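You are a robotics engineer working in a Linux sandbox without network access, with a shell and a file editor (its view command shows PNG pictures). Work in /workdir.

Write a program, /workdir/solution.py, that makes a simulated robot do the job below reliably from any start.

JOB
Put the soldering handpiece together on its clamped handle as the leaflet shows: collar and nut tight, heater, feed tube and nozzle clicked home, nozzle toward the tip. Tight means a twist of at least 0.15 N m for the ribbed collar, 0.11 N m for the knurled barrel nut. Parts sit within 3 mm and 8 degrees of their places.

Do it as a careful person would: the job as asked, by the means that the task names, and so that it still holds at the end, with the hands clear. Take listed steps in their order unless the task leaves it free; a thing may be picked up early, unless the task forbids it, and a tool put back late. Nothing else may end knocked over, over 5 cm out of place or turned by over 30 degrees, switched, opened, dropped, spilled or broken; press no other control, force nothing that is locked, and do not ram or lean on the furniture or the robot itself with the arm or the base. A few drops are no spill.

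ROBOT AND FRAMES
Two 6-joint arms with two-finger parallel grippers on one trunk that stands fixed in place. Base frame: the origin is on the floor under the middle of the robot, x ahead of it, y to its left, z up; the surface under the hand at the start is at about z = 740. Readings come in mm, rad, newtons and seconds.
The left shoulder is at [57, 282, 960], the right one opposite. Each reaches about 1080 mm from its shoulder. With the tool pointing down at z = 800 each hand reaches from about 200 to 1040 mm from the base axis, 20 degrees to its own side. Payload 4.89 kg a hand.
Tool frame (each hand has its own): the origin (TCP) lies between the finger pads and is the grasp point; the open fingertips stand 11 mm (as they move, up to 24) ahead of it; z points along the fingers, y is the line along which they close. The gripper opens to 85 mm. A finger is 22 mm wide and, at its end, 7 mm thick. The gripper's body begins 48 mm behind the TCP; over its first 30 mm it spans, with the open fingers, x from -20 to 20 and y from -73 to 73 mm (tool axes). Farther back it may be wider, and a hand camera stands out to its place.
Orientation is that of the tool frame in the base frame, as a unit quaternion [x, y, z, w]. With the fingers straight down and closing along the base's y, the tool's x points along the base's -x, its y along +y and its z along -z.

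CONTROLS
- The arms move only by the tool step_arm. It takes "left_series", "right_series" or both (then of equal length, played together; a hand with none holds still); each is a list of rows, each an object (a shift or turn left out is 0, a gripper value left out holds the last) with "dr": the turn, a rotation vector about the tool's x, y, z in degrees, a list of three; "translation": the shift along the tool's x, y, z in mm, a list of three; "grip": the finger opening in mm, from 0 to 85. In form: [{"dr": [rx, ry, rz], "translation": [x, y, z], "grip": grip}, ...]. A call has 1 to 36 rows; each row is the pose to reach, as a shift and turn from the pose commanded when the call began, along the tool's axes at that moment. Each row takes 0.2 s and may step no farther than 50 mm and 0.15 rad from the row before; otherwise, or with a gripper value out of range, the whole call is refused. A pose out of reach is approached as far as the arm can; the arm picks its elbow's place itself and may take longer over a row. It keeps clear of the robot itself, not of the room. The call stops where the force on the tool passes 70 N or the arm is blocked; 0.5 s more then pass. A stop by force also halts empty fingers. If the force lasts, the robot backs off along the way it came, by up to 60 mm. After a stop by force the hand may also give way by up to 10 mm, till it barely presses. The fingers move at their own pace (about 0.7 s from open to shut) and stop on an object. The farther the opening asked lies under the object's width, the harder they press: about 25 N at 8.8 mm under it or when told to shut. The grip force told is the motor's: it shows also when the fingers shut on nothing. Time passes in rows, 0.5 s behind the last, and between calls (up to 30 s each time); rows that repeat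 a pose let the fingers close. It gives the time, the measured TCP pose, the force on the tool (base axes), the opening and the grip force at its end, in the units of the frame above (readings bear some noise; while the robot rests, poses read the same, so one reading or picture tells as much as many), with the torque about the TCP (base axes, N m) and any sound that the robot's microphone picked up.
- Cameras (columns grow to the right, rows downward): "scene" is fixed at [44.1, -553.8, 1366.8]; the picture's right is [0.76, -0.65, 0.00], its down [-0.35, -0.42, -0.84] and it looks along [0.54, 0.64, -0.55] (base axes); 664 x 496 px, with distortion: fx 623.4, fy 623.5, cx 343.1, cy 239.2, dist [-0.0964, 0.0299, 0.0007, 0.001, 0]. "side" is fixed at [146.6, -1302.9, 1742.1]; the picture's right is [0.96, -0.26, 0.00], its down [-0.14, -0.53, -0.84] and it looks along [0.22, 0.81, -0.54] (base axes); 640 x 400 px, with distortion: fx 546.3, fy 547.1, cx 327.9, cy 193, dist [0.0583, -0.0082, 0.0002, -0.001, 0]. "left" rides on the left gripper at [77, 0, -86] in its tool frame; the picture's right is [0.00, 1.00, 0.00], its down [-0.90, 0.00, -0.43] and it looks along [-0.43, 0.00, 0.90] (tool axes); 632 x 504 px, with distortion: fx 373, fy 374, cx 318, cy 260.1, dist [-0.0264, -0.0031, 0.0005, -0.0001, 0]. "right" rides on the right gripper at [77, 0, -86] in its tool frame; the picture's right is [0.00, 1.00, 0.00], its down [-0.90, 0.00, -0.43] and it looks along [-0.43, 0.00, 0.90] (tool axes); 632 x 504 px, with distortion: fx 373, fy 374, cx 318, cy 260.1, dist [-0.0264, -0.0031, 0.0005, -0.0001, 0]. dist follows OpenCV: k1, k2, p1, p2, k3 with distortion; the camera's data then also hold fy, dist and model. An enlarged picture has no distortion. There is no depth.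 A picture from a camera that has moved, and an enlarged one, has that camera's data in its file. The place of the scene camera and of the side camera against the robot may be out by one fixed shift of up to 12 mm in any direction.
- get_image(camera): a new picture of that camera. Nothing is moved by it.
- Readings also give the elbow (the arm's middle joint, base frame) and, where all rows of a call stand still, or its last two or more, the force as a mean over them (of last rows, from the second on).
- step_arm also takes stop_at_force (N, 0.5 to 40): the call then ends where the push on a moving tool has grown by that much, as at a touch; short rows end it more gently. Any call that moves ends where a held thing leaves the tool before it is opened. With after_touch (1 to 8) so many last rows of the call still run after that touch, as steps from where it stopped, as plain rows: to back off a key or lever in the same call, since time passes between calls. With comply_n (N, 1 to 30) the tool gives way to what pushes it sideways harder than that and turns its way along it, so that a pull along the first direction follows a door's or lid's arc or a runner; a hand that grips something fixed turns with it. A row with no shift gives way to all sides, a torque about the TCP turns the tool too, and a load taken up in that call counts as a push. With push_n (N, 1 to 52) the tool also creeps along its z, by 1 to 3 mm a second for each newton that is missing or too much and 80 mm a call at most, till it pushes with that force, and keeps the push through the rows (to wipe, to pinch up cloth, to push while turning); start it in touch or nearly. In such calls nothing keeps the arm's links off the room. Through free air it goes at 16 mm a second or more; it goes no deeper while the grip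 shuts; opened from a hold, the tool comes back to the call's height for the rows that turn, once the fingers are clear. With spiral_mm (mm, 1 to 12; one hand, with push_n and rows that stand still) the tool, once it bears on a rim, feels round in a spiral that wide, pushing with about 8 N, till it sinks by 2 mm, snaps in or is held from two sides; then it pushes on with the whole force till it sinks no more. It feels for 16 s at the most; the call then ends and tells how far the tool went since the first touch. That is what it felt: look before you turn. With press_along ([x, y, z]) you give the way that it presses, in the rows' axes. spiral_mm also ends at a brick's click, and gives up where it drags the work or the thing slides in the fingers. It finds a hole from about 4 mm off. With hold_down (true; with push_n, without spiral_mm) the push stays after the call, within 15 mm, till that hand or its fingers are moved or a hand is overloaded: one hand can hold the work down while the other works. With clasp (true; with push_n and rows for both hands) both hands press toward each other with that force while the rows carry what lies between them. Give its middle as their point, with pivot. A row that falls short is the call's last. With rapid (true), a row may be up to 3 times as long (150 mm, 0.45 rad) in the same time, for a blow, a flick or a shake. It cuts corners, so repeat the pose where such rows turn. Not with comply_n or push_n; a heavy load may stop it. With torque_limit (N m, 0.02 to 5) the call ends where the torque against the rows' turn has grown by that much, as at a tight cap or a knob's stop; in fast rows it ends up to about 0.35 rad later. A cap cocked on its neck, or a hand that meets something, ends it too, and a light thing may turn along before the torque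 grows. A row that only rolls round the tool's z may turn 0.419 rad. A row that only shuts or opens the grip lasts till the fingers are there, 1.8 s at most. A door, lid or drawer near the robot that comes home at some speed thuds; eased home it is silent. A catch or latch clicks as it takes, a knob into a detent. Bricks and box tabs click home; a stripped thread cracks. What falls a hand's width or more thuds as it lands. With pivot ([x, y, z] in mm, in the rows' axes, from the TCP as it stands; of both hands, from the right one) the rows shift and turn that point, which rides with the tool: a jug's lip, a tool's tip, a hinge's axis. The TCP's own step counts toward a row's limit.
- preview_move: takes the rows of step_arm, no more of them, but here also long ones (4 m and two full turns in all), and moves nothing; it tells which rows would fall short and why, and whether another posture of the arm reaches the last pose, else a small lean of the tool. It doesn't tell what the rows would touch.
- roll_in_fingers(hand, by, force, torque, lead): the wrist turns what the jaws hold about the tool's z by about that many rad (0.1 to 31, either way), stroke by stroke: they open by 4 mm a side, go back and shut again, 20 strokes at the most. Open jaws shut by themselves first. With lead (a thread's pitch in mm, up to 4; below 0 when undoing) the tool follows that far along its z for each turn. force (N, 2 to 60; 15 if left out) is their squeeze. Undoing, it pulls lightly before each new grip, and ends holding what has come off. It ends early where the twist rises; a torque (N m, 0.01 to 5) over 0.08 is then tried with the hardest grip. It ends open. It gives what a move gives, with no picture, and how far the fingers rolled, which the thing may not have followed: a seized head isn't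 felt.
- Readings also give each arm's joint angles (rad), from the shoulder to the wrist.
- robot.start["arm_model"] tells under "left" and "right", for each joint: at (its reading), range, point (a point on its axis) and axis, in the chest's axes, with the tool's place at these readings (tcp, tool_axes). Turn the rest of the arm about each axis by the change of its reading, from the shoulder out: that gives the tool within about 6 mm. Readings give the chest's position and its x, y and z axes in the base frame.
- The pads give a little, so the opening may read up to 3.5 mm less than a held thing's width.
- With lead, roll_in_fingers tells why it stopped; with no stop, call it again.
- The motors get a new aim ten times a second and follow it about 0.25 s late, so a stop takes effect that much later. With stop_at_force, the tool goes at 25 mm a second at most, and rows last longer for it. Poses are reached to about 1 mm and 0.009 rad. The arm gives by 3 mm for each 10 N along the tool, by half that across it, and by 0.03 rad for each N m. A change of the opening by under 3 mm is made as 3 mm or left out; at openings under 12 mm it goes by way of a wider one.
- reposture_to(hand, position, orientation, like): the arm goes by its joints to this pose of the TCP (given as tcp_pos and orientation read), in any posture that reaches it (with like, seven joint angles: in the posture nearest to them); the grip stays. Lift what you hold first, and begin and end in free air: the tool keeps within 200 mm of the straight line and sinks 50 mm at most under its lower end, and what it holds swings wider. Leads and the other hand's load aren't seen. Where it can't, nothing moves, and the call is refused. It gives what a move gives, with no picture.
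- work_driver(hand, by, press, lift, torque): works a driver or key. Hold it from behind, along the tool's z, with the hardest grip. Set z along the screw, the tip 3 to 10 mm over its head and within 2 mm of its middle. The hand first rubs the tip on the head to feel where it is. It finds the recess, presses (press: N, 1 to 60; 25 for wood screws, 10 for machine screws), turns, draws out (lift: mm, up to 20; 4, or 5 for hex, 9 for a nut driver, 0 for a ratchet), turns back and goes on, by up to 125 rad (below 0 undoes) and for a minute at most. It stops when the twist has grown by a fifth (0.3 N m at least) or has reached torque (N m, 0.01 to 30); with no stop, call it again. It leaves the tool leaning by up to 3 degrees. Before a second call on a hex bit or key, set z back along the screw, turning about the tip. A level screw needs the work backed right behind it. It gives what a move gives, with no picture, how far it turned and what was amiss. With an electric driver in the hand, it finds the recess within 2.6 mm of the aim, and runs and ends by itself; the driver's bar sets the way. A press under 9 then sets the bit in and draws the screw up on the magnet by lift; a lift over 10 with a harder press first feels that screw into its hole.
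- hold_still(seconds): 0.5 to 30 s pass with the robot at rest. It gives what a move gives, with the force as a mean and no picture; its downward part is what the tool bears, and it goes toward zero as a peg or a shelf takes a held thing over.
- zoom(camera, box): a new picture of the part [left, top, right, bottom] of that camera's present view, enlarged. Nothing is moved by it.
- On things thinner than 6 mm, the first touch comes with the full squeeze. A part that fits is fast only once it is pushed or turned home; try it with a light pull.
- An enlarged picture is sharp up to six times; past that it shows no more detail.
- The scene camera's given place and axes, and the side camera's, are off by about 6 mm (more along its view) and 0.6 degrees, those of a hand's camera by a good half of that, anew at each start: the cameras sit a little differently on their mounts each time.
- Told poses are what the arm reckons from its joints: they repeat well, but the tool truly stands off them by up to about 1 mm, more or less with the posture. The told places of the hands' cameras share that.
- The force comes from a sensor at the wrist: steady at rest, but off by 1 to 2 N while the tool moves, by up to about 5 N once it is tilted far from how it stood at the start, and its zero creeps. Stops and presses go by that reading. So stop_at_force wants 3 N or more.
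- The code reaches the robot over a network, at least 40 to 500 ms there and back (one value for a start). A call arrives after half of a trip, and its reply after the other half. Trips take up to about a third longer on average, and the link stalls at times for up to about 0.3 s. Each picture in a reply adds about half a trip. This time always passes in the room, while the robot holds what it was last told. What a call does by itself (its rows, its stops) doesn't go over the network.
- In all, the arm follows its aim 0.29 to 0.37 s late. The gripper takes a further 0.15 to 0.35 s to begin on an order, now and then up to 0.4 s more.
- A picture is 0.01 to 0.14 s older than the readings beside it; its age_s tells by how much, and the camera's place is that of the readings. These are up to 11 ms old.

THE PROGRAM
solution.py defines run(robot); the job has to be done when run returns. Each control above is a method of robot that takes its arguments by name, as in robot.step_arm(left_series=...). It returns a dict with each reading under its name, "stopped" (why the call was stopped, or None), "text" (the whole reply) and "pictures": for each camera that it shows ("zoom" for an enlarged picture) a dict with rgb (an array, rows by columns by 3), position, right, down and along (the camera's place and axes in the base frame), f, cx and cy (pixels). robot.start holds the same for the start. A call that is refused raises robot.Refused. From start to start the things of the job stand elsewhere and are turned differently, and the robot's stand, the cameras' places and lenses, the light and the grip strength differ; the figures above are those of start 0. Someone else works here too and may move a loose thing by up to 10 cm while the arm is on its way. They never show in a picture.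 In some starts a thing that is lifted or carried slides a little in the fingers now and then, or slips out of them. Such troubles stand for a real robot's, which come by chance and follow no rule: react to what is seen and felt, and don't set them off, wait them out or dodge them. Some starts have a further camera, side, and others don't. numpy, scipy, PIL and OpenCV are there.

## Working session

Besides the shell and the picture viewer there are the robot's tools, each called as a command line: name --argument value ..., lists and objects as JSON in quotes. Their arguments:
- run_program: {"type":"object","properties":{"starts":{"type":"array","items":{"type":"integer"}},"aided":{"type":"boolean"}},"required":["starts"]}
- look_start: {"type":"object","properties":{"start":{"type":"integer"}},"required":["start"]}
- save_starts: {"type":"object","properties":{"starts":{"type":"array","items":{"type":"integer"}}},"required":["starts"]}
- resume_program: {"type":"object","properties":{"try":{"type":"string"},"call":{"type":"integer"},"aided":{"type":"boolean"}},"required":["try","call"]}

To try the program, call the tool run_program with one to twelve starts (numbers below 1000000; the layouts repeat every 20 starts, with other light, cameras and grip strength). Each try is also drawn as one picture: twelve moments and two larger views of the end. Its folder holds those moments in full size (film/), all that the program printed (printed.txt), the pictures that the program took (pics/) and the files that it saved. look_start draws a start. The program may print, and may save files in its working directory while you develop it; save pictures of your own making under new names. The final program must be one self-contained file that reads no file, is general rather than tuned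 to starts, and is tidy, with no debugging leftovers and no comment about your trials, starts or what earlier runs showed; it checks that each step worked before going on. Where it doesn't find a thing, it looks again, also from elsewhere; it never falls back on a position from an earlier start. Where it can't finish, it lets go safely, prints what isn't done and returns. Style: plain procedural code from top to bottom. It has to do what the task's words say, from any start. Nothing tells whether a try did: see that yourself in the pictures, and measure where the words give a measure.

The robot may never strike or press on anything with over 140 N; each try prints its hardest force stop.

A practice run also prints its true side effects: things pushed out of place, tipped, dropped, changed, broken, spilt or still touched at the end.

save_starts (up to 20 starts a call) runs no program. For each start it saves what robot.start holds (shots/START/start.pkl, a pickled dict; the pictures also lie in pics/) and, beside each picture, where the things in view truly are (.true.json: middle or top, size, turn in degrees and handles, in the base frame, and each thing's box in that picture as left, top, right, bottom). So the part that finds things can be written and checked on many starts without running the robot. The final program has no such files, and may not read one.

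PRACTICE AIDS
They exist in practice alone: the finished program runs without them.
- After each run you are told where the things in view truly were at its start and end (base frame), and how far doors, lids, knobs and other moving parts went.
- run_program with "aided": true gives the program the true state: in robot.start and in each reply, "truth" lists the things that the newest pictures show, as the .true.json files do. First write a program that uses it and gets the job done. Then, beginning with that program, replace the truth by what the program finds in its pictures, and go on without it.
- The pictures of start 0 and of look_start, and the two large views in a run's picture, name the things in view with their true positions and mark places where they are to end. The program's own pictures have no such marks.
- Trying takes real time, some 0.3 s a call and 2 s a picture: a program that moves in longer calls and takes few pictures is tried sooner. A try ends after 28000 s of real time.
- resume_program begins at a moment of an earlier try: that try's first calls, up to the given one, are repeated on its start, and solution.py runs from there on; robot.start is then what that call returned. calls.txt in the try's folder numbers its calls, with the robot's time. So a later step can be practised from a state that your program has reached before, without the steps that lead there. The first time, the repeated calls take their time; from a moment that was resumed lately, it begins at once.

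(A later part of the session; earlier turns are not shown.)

```bash
cd /workdir && ls && cat tmp/x5.py && wc -l src/*.py
```

```text
__pycache__
build.py
dev.py
dev_shape.py
dm.py
lg.sh
lib0.py
log.sh
mkres.py
mos.py
pics
py
runs
shots
solution.py
src
start0
tmp


TRUE = {'heater': 'ceramic heater', 'bracket': 'feed bracket', 'collar': 'ribbed collar', 'spacer': 'brass spacer', 'tip': 'soldering tip',
        'barrel': 'steel barrel', 'nut': 'knurled barrel nut', 'tube': 'feed tube', 'nozzle': 'bent nozzle'}
TRUTH = {}
old_trace = trace
def trace(control, arguments, reply):
    for t in reply.get('truth') or []:
        TRUTH[t['name']] = t
    old_trace(control, arguments, reply)


def run(robot):
    take_stock(robot)
    start_log()
    rng = np.random.default_rng(int(abs(robot.start['left_tcp_pos'][0] * 1000 + robot.start['right_tcp_pos'][1] * 77 + robot.start['pictures']['left']['f'] * 1e4)))
    get_bearings()
    snap('surveyed')
    record = {'first': {}, 'close': {}, 'before': dict(job['things'])}
    for name in PARTS:
        if lean(job['things'][name]) > 10:
            record['first'][name] = ([v['n'] for v in look_round(apply(job['things'][name], middle(name)), 110)], TRUTH[TRUE[name]])
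    for name in rng.permutation(list(PARTS)):
        name = str(name)
        try:
            at, maps = job['things'][name], relief(name)
            way = plan_fitting(name, at, maps) or plan_staging(name, at, maps)
            take(name, way, maps)
            hand = way['hand']
            move(hand, shift(z=20) @ job['aim'][hand], pace=7)
            now, H = job['aim'][hand], job['things']['handle']
            top = at_height(now, job['table'] + 320)
            way_to = (H - now)[:3, 3] * (1, 1, 0)
            end = frame(way_to * max(0.1, 1 - 45 / np.linalg.norm(way_to)) * rng.uniform(0.1, 1)) @ top
            tilt = 0 if rng.random() < 0.4 else rng.uniform(-20, 55)
            if name == 'bracket':
                tilt = rng.uniform(25, 60)
            if slant(end @ turn('y', tilt)) > 70 or posture(maps, hand, end @ turn('y', tilt)) is None:
                tilt = -tilt
            if slant(end @ turn('y', tilt)) > 70 or posture(maps, hand, end @ turn('y', tilt)) is None:
                tilt = 0
            end = end @ turn('y', tilt)
            move(hand, top)
            poses = between(hand, top, end, 35)
            job['held'] = None
            k = max(0, len(poses) - 3)
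            steps = [inv(job['aim'][hand]) @ T for T in poses + poses[-1:] * 3]
            rows = [{'translation': D[:3, 3].tolist(), 'dr': rotvec(D).tolist()} for D in steps]
            rows[k]['grip'] = PARTS[name]['hold'][2] + 12
            reply = act('step_arm', **{hand + '_series': rows})
            resume_aim(hand)
            print('dropped', name, 'tilt %.0f' % tilt, end[:3, 3])
            park(hand)
        except Exception as trouble:
            print(f'Setback: {name} {trouble!r}.')
            job['held'] = None
            job['things'].pop(name, None)
            free_hands()
    snap('dropped')
    TRUTH.clear()
    for lookout in ((-190, 150, 0, 0), (60, 200, 90, 0), (-20, 150, 0, -5), (-260, 260, 0, -12)):
        lookouts(job['things']['handle'][:2, 3], *lookout)
        for hand in HANDS:
            panorama(hand)
    record['truth'] = {n: TRUTH.get(t) for n, t in TRUE.items()}
    for name, t in record['truth'].items():
        print('truth', name, t and (t['centre'], t['tilt'], t['yaw']))
        try:
            if t:
                record['close'][name] = [v['n'] for v in look_round(np.array(t['centre']) + rng.normal(0, 1.5, 3), 110)]
        except Trouble as trouble:
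            print(f'Setback: {name} {trouble}.')
        pickle.dump(record, open('record.pkl', 'wb'))
    free_hands()
    9 src/00_head.py
   33 src/05_debug.py
  157 src/10_geometry.py
  100 src/20_parts.py
  203 src/30_vision.py
  207 src/40_motion.py
  209 src/50_planning.py
  150 src/60_finding.py
  126 src/65_survey.py
  277 src/70_handling.py
  178 src/90_main.py
 1649 total
```

```bash
cd /workdir && cat src/00_head.py src/05_debug.py src/10_geometry.py src/20_parts.py src/30_vision.py
```

```text
"""Assembles the soldering handpiece on its clamped handle."""
import functools
import itertools
import math

import cv2
import numpy as np
from scipy.optimize import least_squares
from scipy.spatial.transform import Rotation
import pickle, time, zlib  #D
np.set_printoptions(precision=2, suppress=True, linewidth=170)  #D
DBG = {'n': 0, 'calls': 0}  #D
def trace(control, arguments, reply):  #D
    DBG['calls'] += 1  #D
    if control in ('zoom', 'get_image'): return  #D
    extra = [l for l in reply['text'].split('\n') if not l.startswith(('left_', 'right_', 'chest', 'time_s')) and 'joints allow' not in l]  #D
    a = {k: (len(v) if k.endswith('series') else v) for k, v in arguments.items()}  #D
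    h = arguments.get('hand') or ('left' if 'left_series' in arguments else 'right')  #D
    if extra or len(a) > 1: print('   #%d t=%.0f' % (DBG['calls'], reply.get('time_s', 0)), control, a, reply.get(h + '_tcp_pos'), 'F', reply.get(h + '_contact_force'), 'w', reply.get(h + '_gripper_width'), '|', ' '.join(extra)[:500])  #D
def keep(view):  #D
    view['n'] = DBG['calls']  #D
    pickle.dump({k: v for k, v in view.items() if k in ('eye', 'tool', 'told', 'f', 'centre', 'hand')}, open('v%03d.pkl' % view['n'], 'wb'))  #D
def show(tag, view, items=()):  #D
    im = (255 * (view['rgb'][..., ::-1] / 255.) ** .7).astype(np.uint8).copy()  #D
    for k, (body, T, hid) in enumerate(items):  #D
        uv, _ = edge_pixels(view, outline(body, T, hid, 1.0), T)  #D
        for u in uv[in_picture(view, uv)]: cv2.circle(im, tuple(np.round(u * 16).astype(int)), 13, [(0, 0, 255), (255, 0, 255), (0, 255, 255), (255, 255, 0)][k % 4], -1, cv2.LINE_AA, 4)  #D
    cv2.imwrite('d%03d_%s.jpg' % (view['n'], tag), im)  #D
def show_sights(tag, sights, x):  #D
    for n in {s[0]['n'] for s in sights}:  #D
        mine = [s for s in sights if s[0]['n'] == n]  #D
        show(tag, mine[0][0], [(b, p(x), h) for _, b, p, h in mine])  #D
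def snap(tag):  #D
    open('s%03d_%s.pkl.z' % (DBG['calls'], tag), 'wb').write(zlib.compress(pickle.dumps({k: v for k, v in job.items() if k not in ('robot', 'read', 'views')} | {'read': {k: v for k, v in job['read'].items() if k != 'pictures'}})))  #D
    print('== snap', tag, 'call', DBG['calls'], 't', job['read']['time_s'], 'cpu %.0f' % time.process_time())  #D
import builtins  #D
def start_log():  #D
    log = open('log.txt', 'w')  #D
    def both(*a, **k):  #D
        builtins.print(*a, file=log, flush=True)  #D
        if str(a[0]).startswith(('Setback', 'Giving', 'Not done', 'The hand')): builtins.print('#%d' % DBG['calls'], *a)  #D
    globals()['print'] = both  #D


# ---------------------------------------------------------------- frames

def frame(p=(0, 0, 0), R=None):
    T = np.eye(4)
    T[:3, 3] = p
    if R is not None:
        T[:3, :3] = R
    return T


def shift(x=0.0, y=0.0, z=0.0):
    return frame((x, y, z))


def turn(axis, degrees):
    return frame(R=Rotation.from_euler(axis, degrees, degrees=True).as_matrix())


def nudge(x):
    """A small motion: a shift in mm and a rotation vector in degrees."""
    return frame(x[:3], Rotation.from_rotvec(np.radians(x[3:6])).as_matrix())


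def inv(T):
    return frame(-T[:3, :3].T @ T[:3, 3], T[:3, :3].T)


def apply(T, points):
    return np.asarray(points, float) @ T[:3, :3].T + T[:3, 3]


def rotvec(T):
    return np.degrees(Rotation.from_matrix(T[:3, :3]).as_rotvec())


def heading(v):
    return math.degrees(math.atan2(v[1], v[0]))


def wrap(degrees):
    return (degrees + 180.0) % 360.0 - 180.0


def lean(T):
    """Angle between a frame's z axis and the vertical."""
    return math.degrees(math.acos(np.clip(T[2, 2], -1, 1)))


# ---------------------------------------------------------------- solids

def block(xs, ys, zs, at=None, drawn=True):
    return {'span': np.sort(np.array([xs, ys, zs], float)).T, 'drawn': drawn,
            'at': np.eye(4) if at is None else at}


def lathe(profile, at=None, drawn=True):
    """A turned solid from its closed (radius, height) profile."""
    profile = np.array(profile, float)
    radius, top, low = *profile.max(0), profile[:, 1].min()
    grid = np.zeros((int((top - low + 2) * 10), int((radius + 1) * 10)), np.uint8)
    cv2.fillPoly(grid, [np.round((profile - (0, low - 1)) * 10).astype(np.int32)], 1)
    grid = cv2.erode(grid, np.ones((3, 3), np.uint8), borderType=cv2.BORDER_REPLICATE)
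    return dict(block((-radius, radius), (-radius, radius), (low, top), at, drawn), profile=profile, grid=grid > 0)


def surface(body, gap):
    """Points all over a body's faces."""
    pieces = []
    for solid in body:
        if 'profile' in solid:
            ring = np.vstack([np.linspace(a, b, int(np.linalg.norm(b - a) / gap) + 2)
                              for a, b in zip(solid['profile'], np.roll(solid['profile'], -1, axis=0))])
            a = np.linspace(0, 2 * np.pi, int(2 * np.pi * ring[:, 0].max() / gap) + 4, endpoint=False)
            points = np.stack(np.broadcast_arrays(ring[:, :1] * np.cos(a), ring[:, :1] * np.sin(a), ring[:, 1:]), -1)
        else:
            ticks = [np.linspace(lo, hi, int((hi - lo) / gap) + 2) for lo, hi in solid['span'].T]
            points = np.vstack([np.stack(np.meshgrid(*ticks[:k], solid['span'][:, k], *ticks[k + 1:]), -1).reshape(-1, 3)
                                for k in range(3)])
        pieces.append(apply(solid['at'], points.reshape(-1, 3)))
    return np.vstack(pieces)


def hides(solid, points, eye):
    """Which of the points the solid covers as seen from eye."""
    M = inv(solid['at'])
    p = apply(M, points)
    way = apply(M, eye) - p
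    way = way / np.linalg.norm(way, axis=1, keepdims=True) + 1e-9
    a, b = (solid['span'][0] + 0.1 - p) / way, (solid['span'][1] - 0.1 - p) / way
    near, far = np.maximum(np.minimum(a, b).max(1), 0.3), np.maximum(a, b).min(1)
    hit = near < far
    if 'grid' in solid and hit.any():
        t = near[hit, None] + (far - near)[hit, None] * np.linspace(0, 1, 48) ** 1.5
        q = p[hit, None] + t[..., None] * way[hit, None]
        r = np.minimum(np.round(np.hypot(q[..., 0], q[..., 1]) * 10), solid['grid'].shape[1] - 1).astype(int)
        z = np.round((q[..., 2] - solid['span'][0, 2] + 1) * 10).astype(int)
        hit[hit] = solid['grid'][z, r].any(1)
    return hit


def segment(a, b, gap):
    a, b = np.array(a, float), np.array(b, float)
    length = np.linalg.norm(b - a)
    n = max(1, int(length / gap))
    t = (np.arange(n)[:, None] + 0.5) / n
    return np.hstack([a + t * (b - a), np.tile((b - a) / length, (n, 1))])


def solid_edges(solid, eye, gap):
    """Points with tangents along a solid's creases and its contour as seen from eye."""
    pieces = []
    if 'profile' not in solid:
        lo, hi = solid['span']
        for k in range(3):
            for u, v in itertools.product((lo, hi), repeat=2):
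                a = np.zeros(3)
                a[k], a[k - 1], a[k - 2] = lo[k], u[k - 1], v[k - 2]
                b = a.copy()
                b[k] = hi[k]
                pieces.append(segment(a, b, gap))
    else:
        e = apply(inv(solid['at']), eye)
        far, bearing = max(math.hypot(e[0], e[1]), 1e-6), math.atan2(e[1], e[0])
        profile = solid['profile']
        for (r0, z0), (r1, z1) in zip(profile, np.roll(profile, -1, axis=0)):
            if r0 > 0.4:
                a = np.linspace(0, 2 * np.pi, max(12, int(2 * np.pi * r0 / gap)), endpoint=False)
                pieces.append(np.stack([r0 * np.cos(a), r0 * np.sin(a), z0 + 0 * a,
                                        -np.sin(a), np.cos(a), 0 * a], 1))
            if z1 - z0 > 0.9 and r0 + r1 > 0:
                c = (r0 + (r1 - r0) / (z1 - z0) * (e[2] - z0)) / far
                for a in ((bearing - math.acos(c), bearing + math.acos(c)) if abs(c) < 1 else ()):
                    pieces.append(segment((r0 * math.cos(a), r0 * math.sin(a), z0),
                                          (r1 * math.cos(a), r1 * math.sin(a), z1), gap))
    e = np.vstack(pieces)
    return np.hstack([apply(solid['at'], e[:, :3]), e[:, 3:] @ solid['at'][:3, :3].T])


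def outline(body, T, hiders=(), gap=0.8):
    """The visible edges of a body; T and the hiders' frames lead into the camera's frame."""
    e = np.vstack([solid_edges(s, inv(T)[:3, 3], gap) for s in body if s['drawn']])
    for other, U in [(body, T)] + list(hiders):
        for solid in other:
            e = e[~hides(solid, apply(inv(U) @ T, e[:, :3]), inv(U)[:3, 3])]
    return e


def contour(body, T, edges):
    """The edges along a body's silhouette, with every fourth of the others."""
    eye = inv(T)[:3, 3]
    way = (edges[:, :3] - eye) / np.linalg.norm(edges[:, :3] - eye, axis=1, keepdims=True)
    aside = np.cross(way, edges[:, 3:])
    aside *= 0.4 / (np.linalg.norm(aside, axis=1, keepdims=True) + 1e-9)
    covered = [np.any([hides(solid, edges[:, :3] + 100 * way + s * aside, eye) for solid in body], axis=0) for s in (-1, 1)]
    return edges[~np.all(covered, axis=0) | (np.arange(len(edges)) % 4 == 0)]


# ---------------------------------------------------------------- the kit
# Parts have their origin at the middle of their lower end, z up as they sit on the handle.
# The handle's origin is on the table, with the lugs toward -y.

SHOULDER, NECK_TOP, EYE, PLATE = 112.0, 130.0, 28.0, 8.0
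# A part that clicks begins to resist less than this far over its seat.
SNAP_REACH = 5.7

HANDLE = ([lathe([(0, 91), (10, 91), (17, 106), (17, SHOULDER), (7.6, SHOULDER), (7.6, NECK_TOP), (6, NECK_TOP),
                  (5.2, 129), (5.2, 116), (0, 116)]),
           lathe([(0, PLATE), (12, PLATE), (12, 91), (0, 91)], drawn=False)]
          + [block((5 * s, 8 * s), (-14.8, -11.8), (SHOULDER, 117)) for s in (-1, 1)])
CLAMP = ([block((-39, 39), (-54, 54), (0, PLATE))]
         + [block((11 * s, 25.5 * s), (-25.5, 25.5), (PLATE, 47), drawn=False) for s in (-1, 1)]
         + [block((-31, 28), (-22, 22), (20, 36), drawn=False)]
         + [lathe([(0, PLATE), (3, PLATE), (3, 9.5), (0, 10)], shift(x, y)) for x in (-30, 30) for y in (-45, 45)])

BODIES = {
    'heater': [lathe([(0, 0), (4.5, 0), (5, 0.5), (5, 19.5), (4.5, 20), (2.5, 20), (2.5, 77.5), (2, 78), (0, 78)])],
    'bracket': [lathe([(8.3, 0), (11.5, 0), (11.5, 7.4), (11.1, 7.8), (8.3, 7.8)]),
                lathe([(2.7, 0), (6.5, 0), (6.5, 7.4), (6.1, 7.8), (3.5, 7.8), (2.7, 7)], shift(EYE)),
                block((10.4, 23), (-4.6, 4.6), (0, 7.8))],
    'collar': [lathe([(8.3, 1), (9.3, 0), (11.8, 0), (12.3, 0.5), (12.3, 17.8), (11.8, 18), (11.6, 20), (10.9, 20.6),
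                      (7.8, 20.6), (7.8, 31.2), (3, 31.2), (3, 22), (5.5, 22), (5.5, 12), (8.3, 12)])],
    'spacer': [lathe([(2.8, 0), (4.5, 0), (4.5, 14.5), (4.07, 15), (2.8, 15)])],
    'tip': [lathe([(2.7, 0), (4.5, 0), (4.5, 31.4), (3.1, 32), (3.1, 41.6), (0.6, 56.5), (0, 56.5), (0, 31), (2.7, 31)])],
    'barrel': [lathe([(4.8, 0), (7.6, 0), (7.6, 1.25), (6.35, 1.25), (6.35, 49), (5.76, 49.5), (3.5, 49.5),
                      (3.5, 46.5), (4.8, 46.5)])],
    'nut': [lathe([(8.3, 0), (11.4, 0), (11.4, 14.4), (11.06, 14.8), (6.7, 14.8), (6.7, 9.6), (8.3, 9.6)])],
    'tube': [lathe([(0, 0), (2.4, 0), (2.4, 8), (5.1, 8), (5.1, 21.3), (4.6, 21.8), (2.4, 21.8), (2.4, 41.7), (5.1, 41.7),
                    (5.1, 55.1), (4.6, 55.6), (1.8, 55.6), (1.8, 62.6), (1, 63.6), (0, 63.6)])],
    'nozzle': [lathe([(2, 0), (5.1, 0), (5.1, 13.1), (4.6, 13.6), (1.58, 13.6), (1.58, 28), (0, 28), (0, 8), (2, 8)]),
               lathe([(0, 2), (1.58, 2), (1.58, 27), (0, 27)], shift(z=29.5) @ turn('y', 50.8))],
}

# seat: the part's place on the handle; hold: the stretch that the fingers may take, and its width;
# mouths: what it passes on its way down, where, and how closely in line; thread: how far over its seat it
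# comes to rest before it is screwed down; rests: how it may stand or lie when loose, as (tilt, spin).
OVER_HEATER = ('heater', (0, 0, 78), 0.4)
STANDS, LIES, ON_ITS_HEAD = (0, 0), (90, 0), (180, 0)
PARTS = {
    'heater': dict(seat=shift(z=116), hold=(22, 46, 5), mouths=[('handle', (0, 0, NECK_TOP), 0.4)], clicks=True,
                   rests=[STANDS, (91.5, 0)]),
    'bracket': dict(seat=shift(z=SHOULDER) @ turn('z', -90), hold=(0, 7.6, 23), keyed=True, rests=[STANDS],
                    mouths=[('heater', (0, 0, 78), 1.5), ('handle', (0, 0, NECK_TOP), 0.4)]),
    'collar': dict(seat=shift(z=120), hold=(0.5, 17.5, 24.8), mouths=[OVER_HEATER], twist=0.15, thread=4.7, brass=False,
                   rests=[(110, 0), STANDS, LIES, ON_ITS_HEAD]),
    'spacer': dict(seat=shift(z=151.5), hold=(6, 14.5, 9), mouths=[OVER_HEATER], brass=True, rests=[STANDS, LIES]),
    'tip': dict(seat=shift(z=166.6), hold=(16, 31, 9), mouths=[OVER_HEATER], rests=[STANDS, LIES]),
    'barrel': dict(seat=shift(z=151.5), hold=(22, 44, 12.7), mouths=[('tip', (0, 0, 56.5), 0.4)],
                   rests=[STANDS, (91.5, 0), ON_ITS_HEAD]),
    'nut': dict(seat=shift(z=144), hold=(3, 14.4, 23), twist=0.11, thread=4.0, brass=True,
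                mouths=[('tip', (0, 0, 56.5), 1.5), ('barrel', (0, 0, 49.5), 0.4)], rests=[STANDS, LIES, ON_ITS_HEAD]),
    'tube': dict(seat=shift(0, -EYE, SHOULDER), hold=(42, 55, 10.2), mouths=[('bracket', (EYE, 0, 7.8), 0.4)],
                 clicks=True, rests=[STANDS, LIES]),
    'nozzle': dict(seat=shift(0, -EYE, 168) @ turn('z', 90), hold=(6, 13, 10.2), mouths=[('tube', (0, 0, 63.6), 0.4)],
                   clicks=True, keyed=True, rests=[STANDS, (90, 80), (90, -80)]),
}
BODIES['handle'] = HANDLE


# ---------------------------------------------------------------- the gripper

DOWN = turn('y', 180)
PALM = -48.0
# The gripper goes the last stretch to a grasp, and the first from it, along its fingers.
STANDOFF = 25.0


def fingertip(opening):
    """How far the fingertips stand ahead of the TCP."""
    return math.sqrt(57.1 ** 2 - (opening / 2 - 4.9) ** 2) - 33.2


@functools.cache
def gripper(opening):
    y, tip = opening / 2, fingertip(opening)
    body = []
    for s in (-1, 1):
        body += [block((-11, 11), (s * y, s * (y + 7.5)), (tip - 37.5, tip)),
                 block((-8, 8), (s * (y + 7), s * (y + 15)), (tip - 40, tip - 3)),
                 block((-20, 20), (s * (y + 1), s * (y + 32)), (-62, tip - 38))]
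    return body + [block((-21, 21), (-max(66, y + 32), max(66, y + 32)), (-95, PALM)),
                   block((-40, 40), (-42, 42), (-150, -78)),
                   block((40, 100), (-20, 20), (-130, -72)),
                   block((-60, -40), (-28, 28), (-118, -82))]


def shroud(opening):
    """The fingers and the palm, a little enlarged so that they also hide the edges right beside their own."""
    return [dict(solid, span=solid['span'] + [[-0.8], [0.8]]) for solid in gripper(round(opening))[:7]]


@functools.cache
def gripper_skin(opening):
    body = gripper(opening)
    points = np.vstack([surface(body[0:2] + body[3:5], 2.5), surface(body[2:3] + body[5:], 5)])
    return np.vstack([points, points[::3] - (0, 0, STANDOFF)])


# ---------------------------------------------------------------- pictures and edge fitting

def tones(rgb):
    """A picture smoothed, with its dark parts raised."""
    return cv2.GaussianBlur(cv2.LUT(rgb, np.sqrt(np.arange(6, 262, dtype=np.float32)) * 16), (0, 0), 0.9)


def prepare(raw):
    """A reply's picture as a pinhole view with its told camera frame."""
    rgb = np.ascontiguousarray(raw['rgb'], dtype=np.uint8)
    f, centre = float(raw['f']), np.array([raw['cx'], raw['cy']], float)
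    if raw.get('dist') is not None:
        K = np.array([[f, 0, centre[0]], [0, raw.get('fy', f), centre[1]], [0, 0, 1]])
        square = K.copy()
        square[1, 1] = f
        rgb = cv2.undistort(rgb, K, np.array(raw['dist'], float), None, square)
    axes = Rotation.from_matrix(np.array([raw['right'], raw['down'], raw['along']], float).T).as_matrix()
    return {'rgb': rgb, 'tone': tones(rgb), 'f': f, 'centre': centre, 'told': frame(raw['position'], axes)}


def excerpt(view, point, radius):
    """The part of a view that lies round a point."""
    q = apply(inv(view['eye']), point)
    left, top, right, bottom = np.maximum(0, [pixels(view, q) + s * radius * view['f'] / q[2] for s in (-1, 1)]).astype(int).ravel()
    rgb = view['rgb'][top:bottom, left:right]
    return dict({key: view[key] for key in ('f', 'eye', 'tool', 'fingers')},
                rgb=rgb, tone=tones(rgb), centre=view['centre'] - (left, top))


def pixels(view, points):
    """Pixel places of points given in the camera's frame."""
    return view['centre'] + view['f'] * points[..., :2] / np.maximum(points[..., 2:], 1.0)


def edge_pixels(view, edges, T):
    a = pixels(view, apply(T, edges[:, :3]))
    t = pixels(view, apply(T, edges[:, :3] + 0.05 * edges[:, 3:])) - a
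    t /= np.linalg.norm(t, axis=1, keepdims=True) + 1e-9
    return a, np.stack([-t[:, 1], t[:, 0]], 1)


def in_picture(view, uv, border=3):
    rows, cols = view['rgb'].shape[:2]
    return np.all((uv > border) & (uv < (cols - 1 - border, rows - 1 - border)), axis=-1)


def sample(image, uv):
    uv = np.asarray(uv, np.float32)
    return cv2.remap(image, uv[..., 0], uv[..., 1], cv2.INTER_LINEAR, borderMode=cv2.BORDER_REPLICATE)


def edge_field(view, shrink=1):
    """Two maps that give, per pixel, how clear an edge is and which way it runs."""
    if ('field', shrink) not in view:
        tone = view['tone']
        if shrink > 1:
            rows, cols = (n // shrink * shrink for n in tone.shape[:2])
            tone = cv2.resize(tone[:rows, :cols], (cols // shrink, rows // shrink), interpolation=cv2.INTER_AREA)
        gx, gy = (cv2.Sobel(tone, cv2.CV_32F, *d, scale=0.125) for d in ((1, 0), (0, 1)))
        xx, yy, xy = (gx * gx).sum(2), (gy * gy).sum(2), (gx * gy).sum(2)
        total = xx + yy + max(2.0, 6 * float(np.percentile(xx + yy, 40))) * shrink
        view['field', shrink] = np.dstack([(xx - yy) / total, 2 * xy / total])
    return view['field', shrink]


def doubled(normals):
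    return np.stack([normals[:, 0] ** 2 - normals[:, 1] ** 2, 2 * normals[:, 0] * normals[:, 1]], 1)


def agreement(view, body, T, hiders=()):
    """How well the picture bears out a body's edges: about 0 for chance, 1 at best."""
    edges = contour(body, T, outline(body, T, hiders))
    uv, normals = edge_pixels(view, edges, T)
    seen = in_picture(view, uv)
    if seen.sum() < 12:
        return 0.0
    return float((sample(edge_field(view), uv[None, seen])[0] * doubled(normals[seen])).sum() / max(seen.sum(), 40))


def slider(view, body, T, reach, hiders=()):
    """A function that gives a body's agreement with the picture for a table of shifts of up to reach mm."""
    edges = contour(body, T, outline(body, T, hiders))
    uv, normals = edge_pixels(view, edges, T)
    seen = in_picture(view, uv, 0)
    if seen.sum() < 12:
        return lambda shifts: np.zeros(shifts.shape[:2])
    centre = apply(T, edges[seen, :3]).mean(0)
    n = int(reach * view['f'] / centre[2] / 2) + 2
    cells = np.round((uv[seen] + 0.5) / 2 - 0.5).astype(int)
    lo, hi = cells.min(0), cells.max(0)
    stencil = np.zeros((hi[1] - lo[1] + 1, hi[0] - lo[0] + 1, 2), np.float32)
    np.add.at(stencil, (cells[:, 1] - lo[1], cells[:, 0] - lo[0]), doubled(normals[seen]) / max(seen.sum(), 40))
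    window = cv2.warpAffine(edge_field(view, 2), np.float32([[1, 0, n - lo[0]], [0, 1, n - lo[1]]]),
                            (int(hi[0] - lo[0] + 1 + 2 * n), int(hi[1] - lo[1] + 1 + 2 * n)), flags=cv2.INTER_NEAREST)
    scores = cv2.matchTemplate(window, stencil, cv2.TM_CCORR)
    return lambda shifts: sample(scores, (pixels(view, centre + shifts) - pixels(view, centre)) / 2 + n)


def slide(view, body, T, reach, hiders=()):
    """Slides a body's outline over the picture, the less the better; gives the best score and frame."""
    ticks = np.arange(-reach, reach + 0.1, 0.125 if reach < 8 else 0.25)
    shifts = np.dstack(np.meshgrid(ticks, ticks, 0))
    scores = slider(view, body, T, reach, hiders)(shifts) - 0.08 * (shifts ** 2).sum(2) / reach ** 2
    return float(scores.max()), frame(shifts.reshape(-1, 3)[scores.argmax()]) @ T


@functools.lru_cache(2000)
def rough_outline(name, way):
    """A thing's edges as seen from far along a way in its own frame."""
    eye = np.array(way) * 450 / np.linalg.norm(way) + middle(name)
    if name == 'handle':
        return outline(HANDLE + CLAMP, frame(-eye), gap=1.8)
    return contour(BODIES[name], frame(-eye), outline(BODIES[name], frame(-eye), gap=1.5))


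def sweep(view, name, T, spots, shrink):
    """The agreement of a thing's edges with the picture for each of many nearby shifts of its frame T."""
    into, centre = inv(view['eye']), spots.mean(0)
    at = into @ frame(centre) @ T
    way = inv(at)[:3, 3] - middle(name)
    edges = rough_outline(name, tuple(np.round(8 * way / np.linalg.norm(way))))
    q, steps = np.float32(apply(at, edges[:, :3])).T, np.float32((spots - centre) @ into[:3, :3].T).T
    scale, origin = np.float32(view['f'] / shrink) / (q[2] + steps[2, :, None]), np.float32((view['centre'] + 0.5) / shrink - 0.5)
    field = cv2.remap(edge_field(view, shrink), (q[0] + steps[0, :, None]) * scale + origin[0],
                      (q[1] + steps[1, :, None]) * scale + origin[1], cv2.INTER_LINEAR)
    return field.reshape(len(spots), -1) @ np.float32(doubled(edge_pixels(view, edges, at)[1])).ravel() / len(edges)


def match_edges(view, edges, T, reach):
    """For each model point the nearest clear edge along its normal, with a weight."""
    uv, normals = edge_pixels(view, edges, T)
    seen = in_picture(view, uv, reach + 2)
    edges, uv, normals = edges[seen], uv[seen], normals[seen]
    if not len(edges):
        return edges, uv, normals, np.zeros(0)
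    offsets = np.arange(-reach - 1, reach + 1.01, 0.5)
    line = uv[:, None] + offsets[None, :, None] * normals[:, None]
    along = normals[:, None, ::-1] * (1.5, -1.5)
    tone = sum(sample(view['tone'], line + k * along) for k in (-1, 0, 1)) / 3
    slope = np.linalg.norm(tone[:, 2:] - tone[:, :-2], axis=2)
    mid = slope[:, 1:-1]
    peak = (mid >= slope[:, :-2]) & (mid > slope[:, 2:])
    merit = peak * mid / (mid + 4.0) * np.exp(-0.5 * (offsets[2:-2] / (0.7 * reach)) ** 2)
    k, i = merit.argmax(1), np.arange(len(edges))
    before, top, after = slope[i, k], slope[i, k + 1], slope[i, k + 2]
    found = offsets[2:-2][k] + 0.25 * (before - after) / np.minimum(before - 2 * top + after, -1e-6)
    good = merit[i, k] > 0
    return edges[good], (uv + found[:, None] * normals)[good], normals[good], (top ** 2 / (top ** 2 + 9.0))[good]


def fit(sights, x, spread, prior=None, reaches=(6, 4, 2.5, 2)):
    """Fits the numbers x so that bodies' edges fall on the pictures' edges.

    A sight is (view, body, x -> the body's frame in the camera's, hiders); spread
    tells how far each number is expected to lie from its prior, by default where it begins."""
    x = np.array(x, float)
    first, spread = np.array(x if prior is None else prior), np.array(spread, float)
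    for reach in reaches:
        models = [outline(body, place(x), hiders) for _, body, place, hiders in sights]
        for _ in range(2):
            H, g = np.diag(1 / spread ** 2), (x - first) / spread ** 2
            for (view, _, place, _), model in zip(sights, models):
                T = place(x)
                edges, target, normals, weight = match_edges(view, model, T, reach)
                if len(edges) < 4:
                    continue
                uv = pixels(view, apply(T, edges[:, :3]))
                miss = ((uv - target) * normals).sum(1)
                J = np.stack([((pixels(view, apply(place(x + d), edges[:, :3])) - uv) * normals).sum(1) / 1e-3
                              for d in np.eye(len(x)) * 1e-3], 1)
                weight = weight / (1 + (miss / (0.35 * reach)) ** 2) / 4.0
                H += J.T @ (J * weight[:, None])
                g += J.T @ (miss * weight)
            x -= np.linalg.solve(H, g)
    return x


def likeliest(sights, guesses, reach):
    """Of several guesses at x, the one whose outlines can be slid onto the clearest edges."""
    return max(guesses, key=lambda x: sum(slide(view, body, place(np.array(x, float)), reach, hiders)[0]
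                                          for view, body, place, hiders in sights))


def locate(sights, x, spread, reach):
    """Slides each sight's body into place, then fits x to them all; gives x and each sight's agreement."""
    x, spread, marks = np.array(x, float), np.array(spread, float), []
    for view, body, place, hiders in sights:
        T = place(x)
        edges = outline(body, T, hiders)
        edges = edges[in_picture(view, pixels(view, apply(T, edges[:, :3])))]
        score, found = slide(view, body, T, reach, hiders)
        if len(edges) and score > 0.3:
            middle = edges[:, :3].mean(0)
            marks.append((place, middle, apply(found, middle)))

    def misses(y):
        seen = [(apply(place(y), middle), found) for place, middle, found in marks]
        return np.concatenate([(y - x) / spread] + [(p[:2] - q[:2] * p[2] / q[2]) / 0.3 for p, q in seen])

    y = fit(sights, least_squares(misses, x, loss='soft_l1', f_scale=3).x, spread, prior=x)
    return y, [agreement(view, body, place(y), hiders) for view, body, place, hiders in sights]
```

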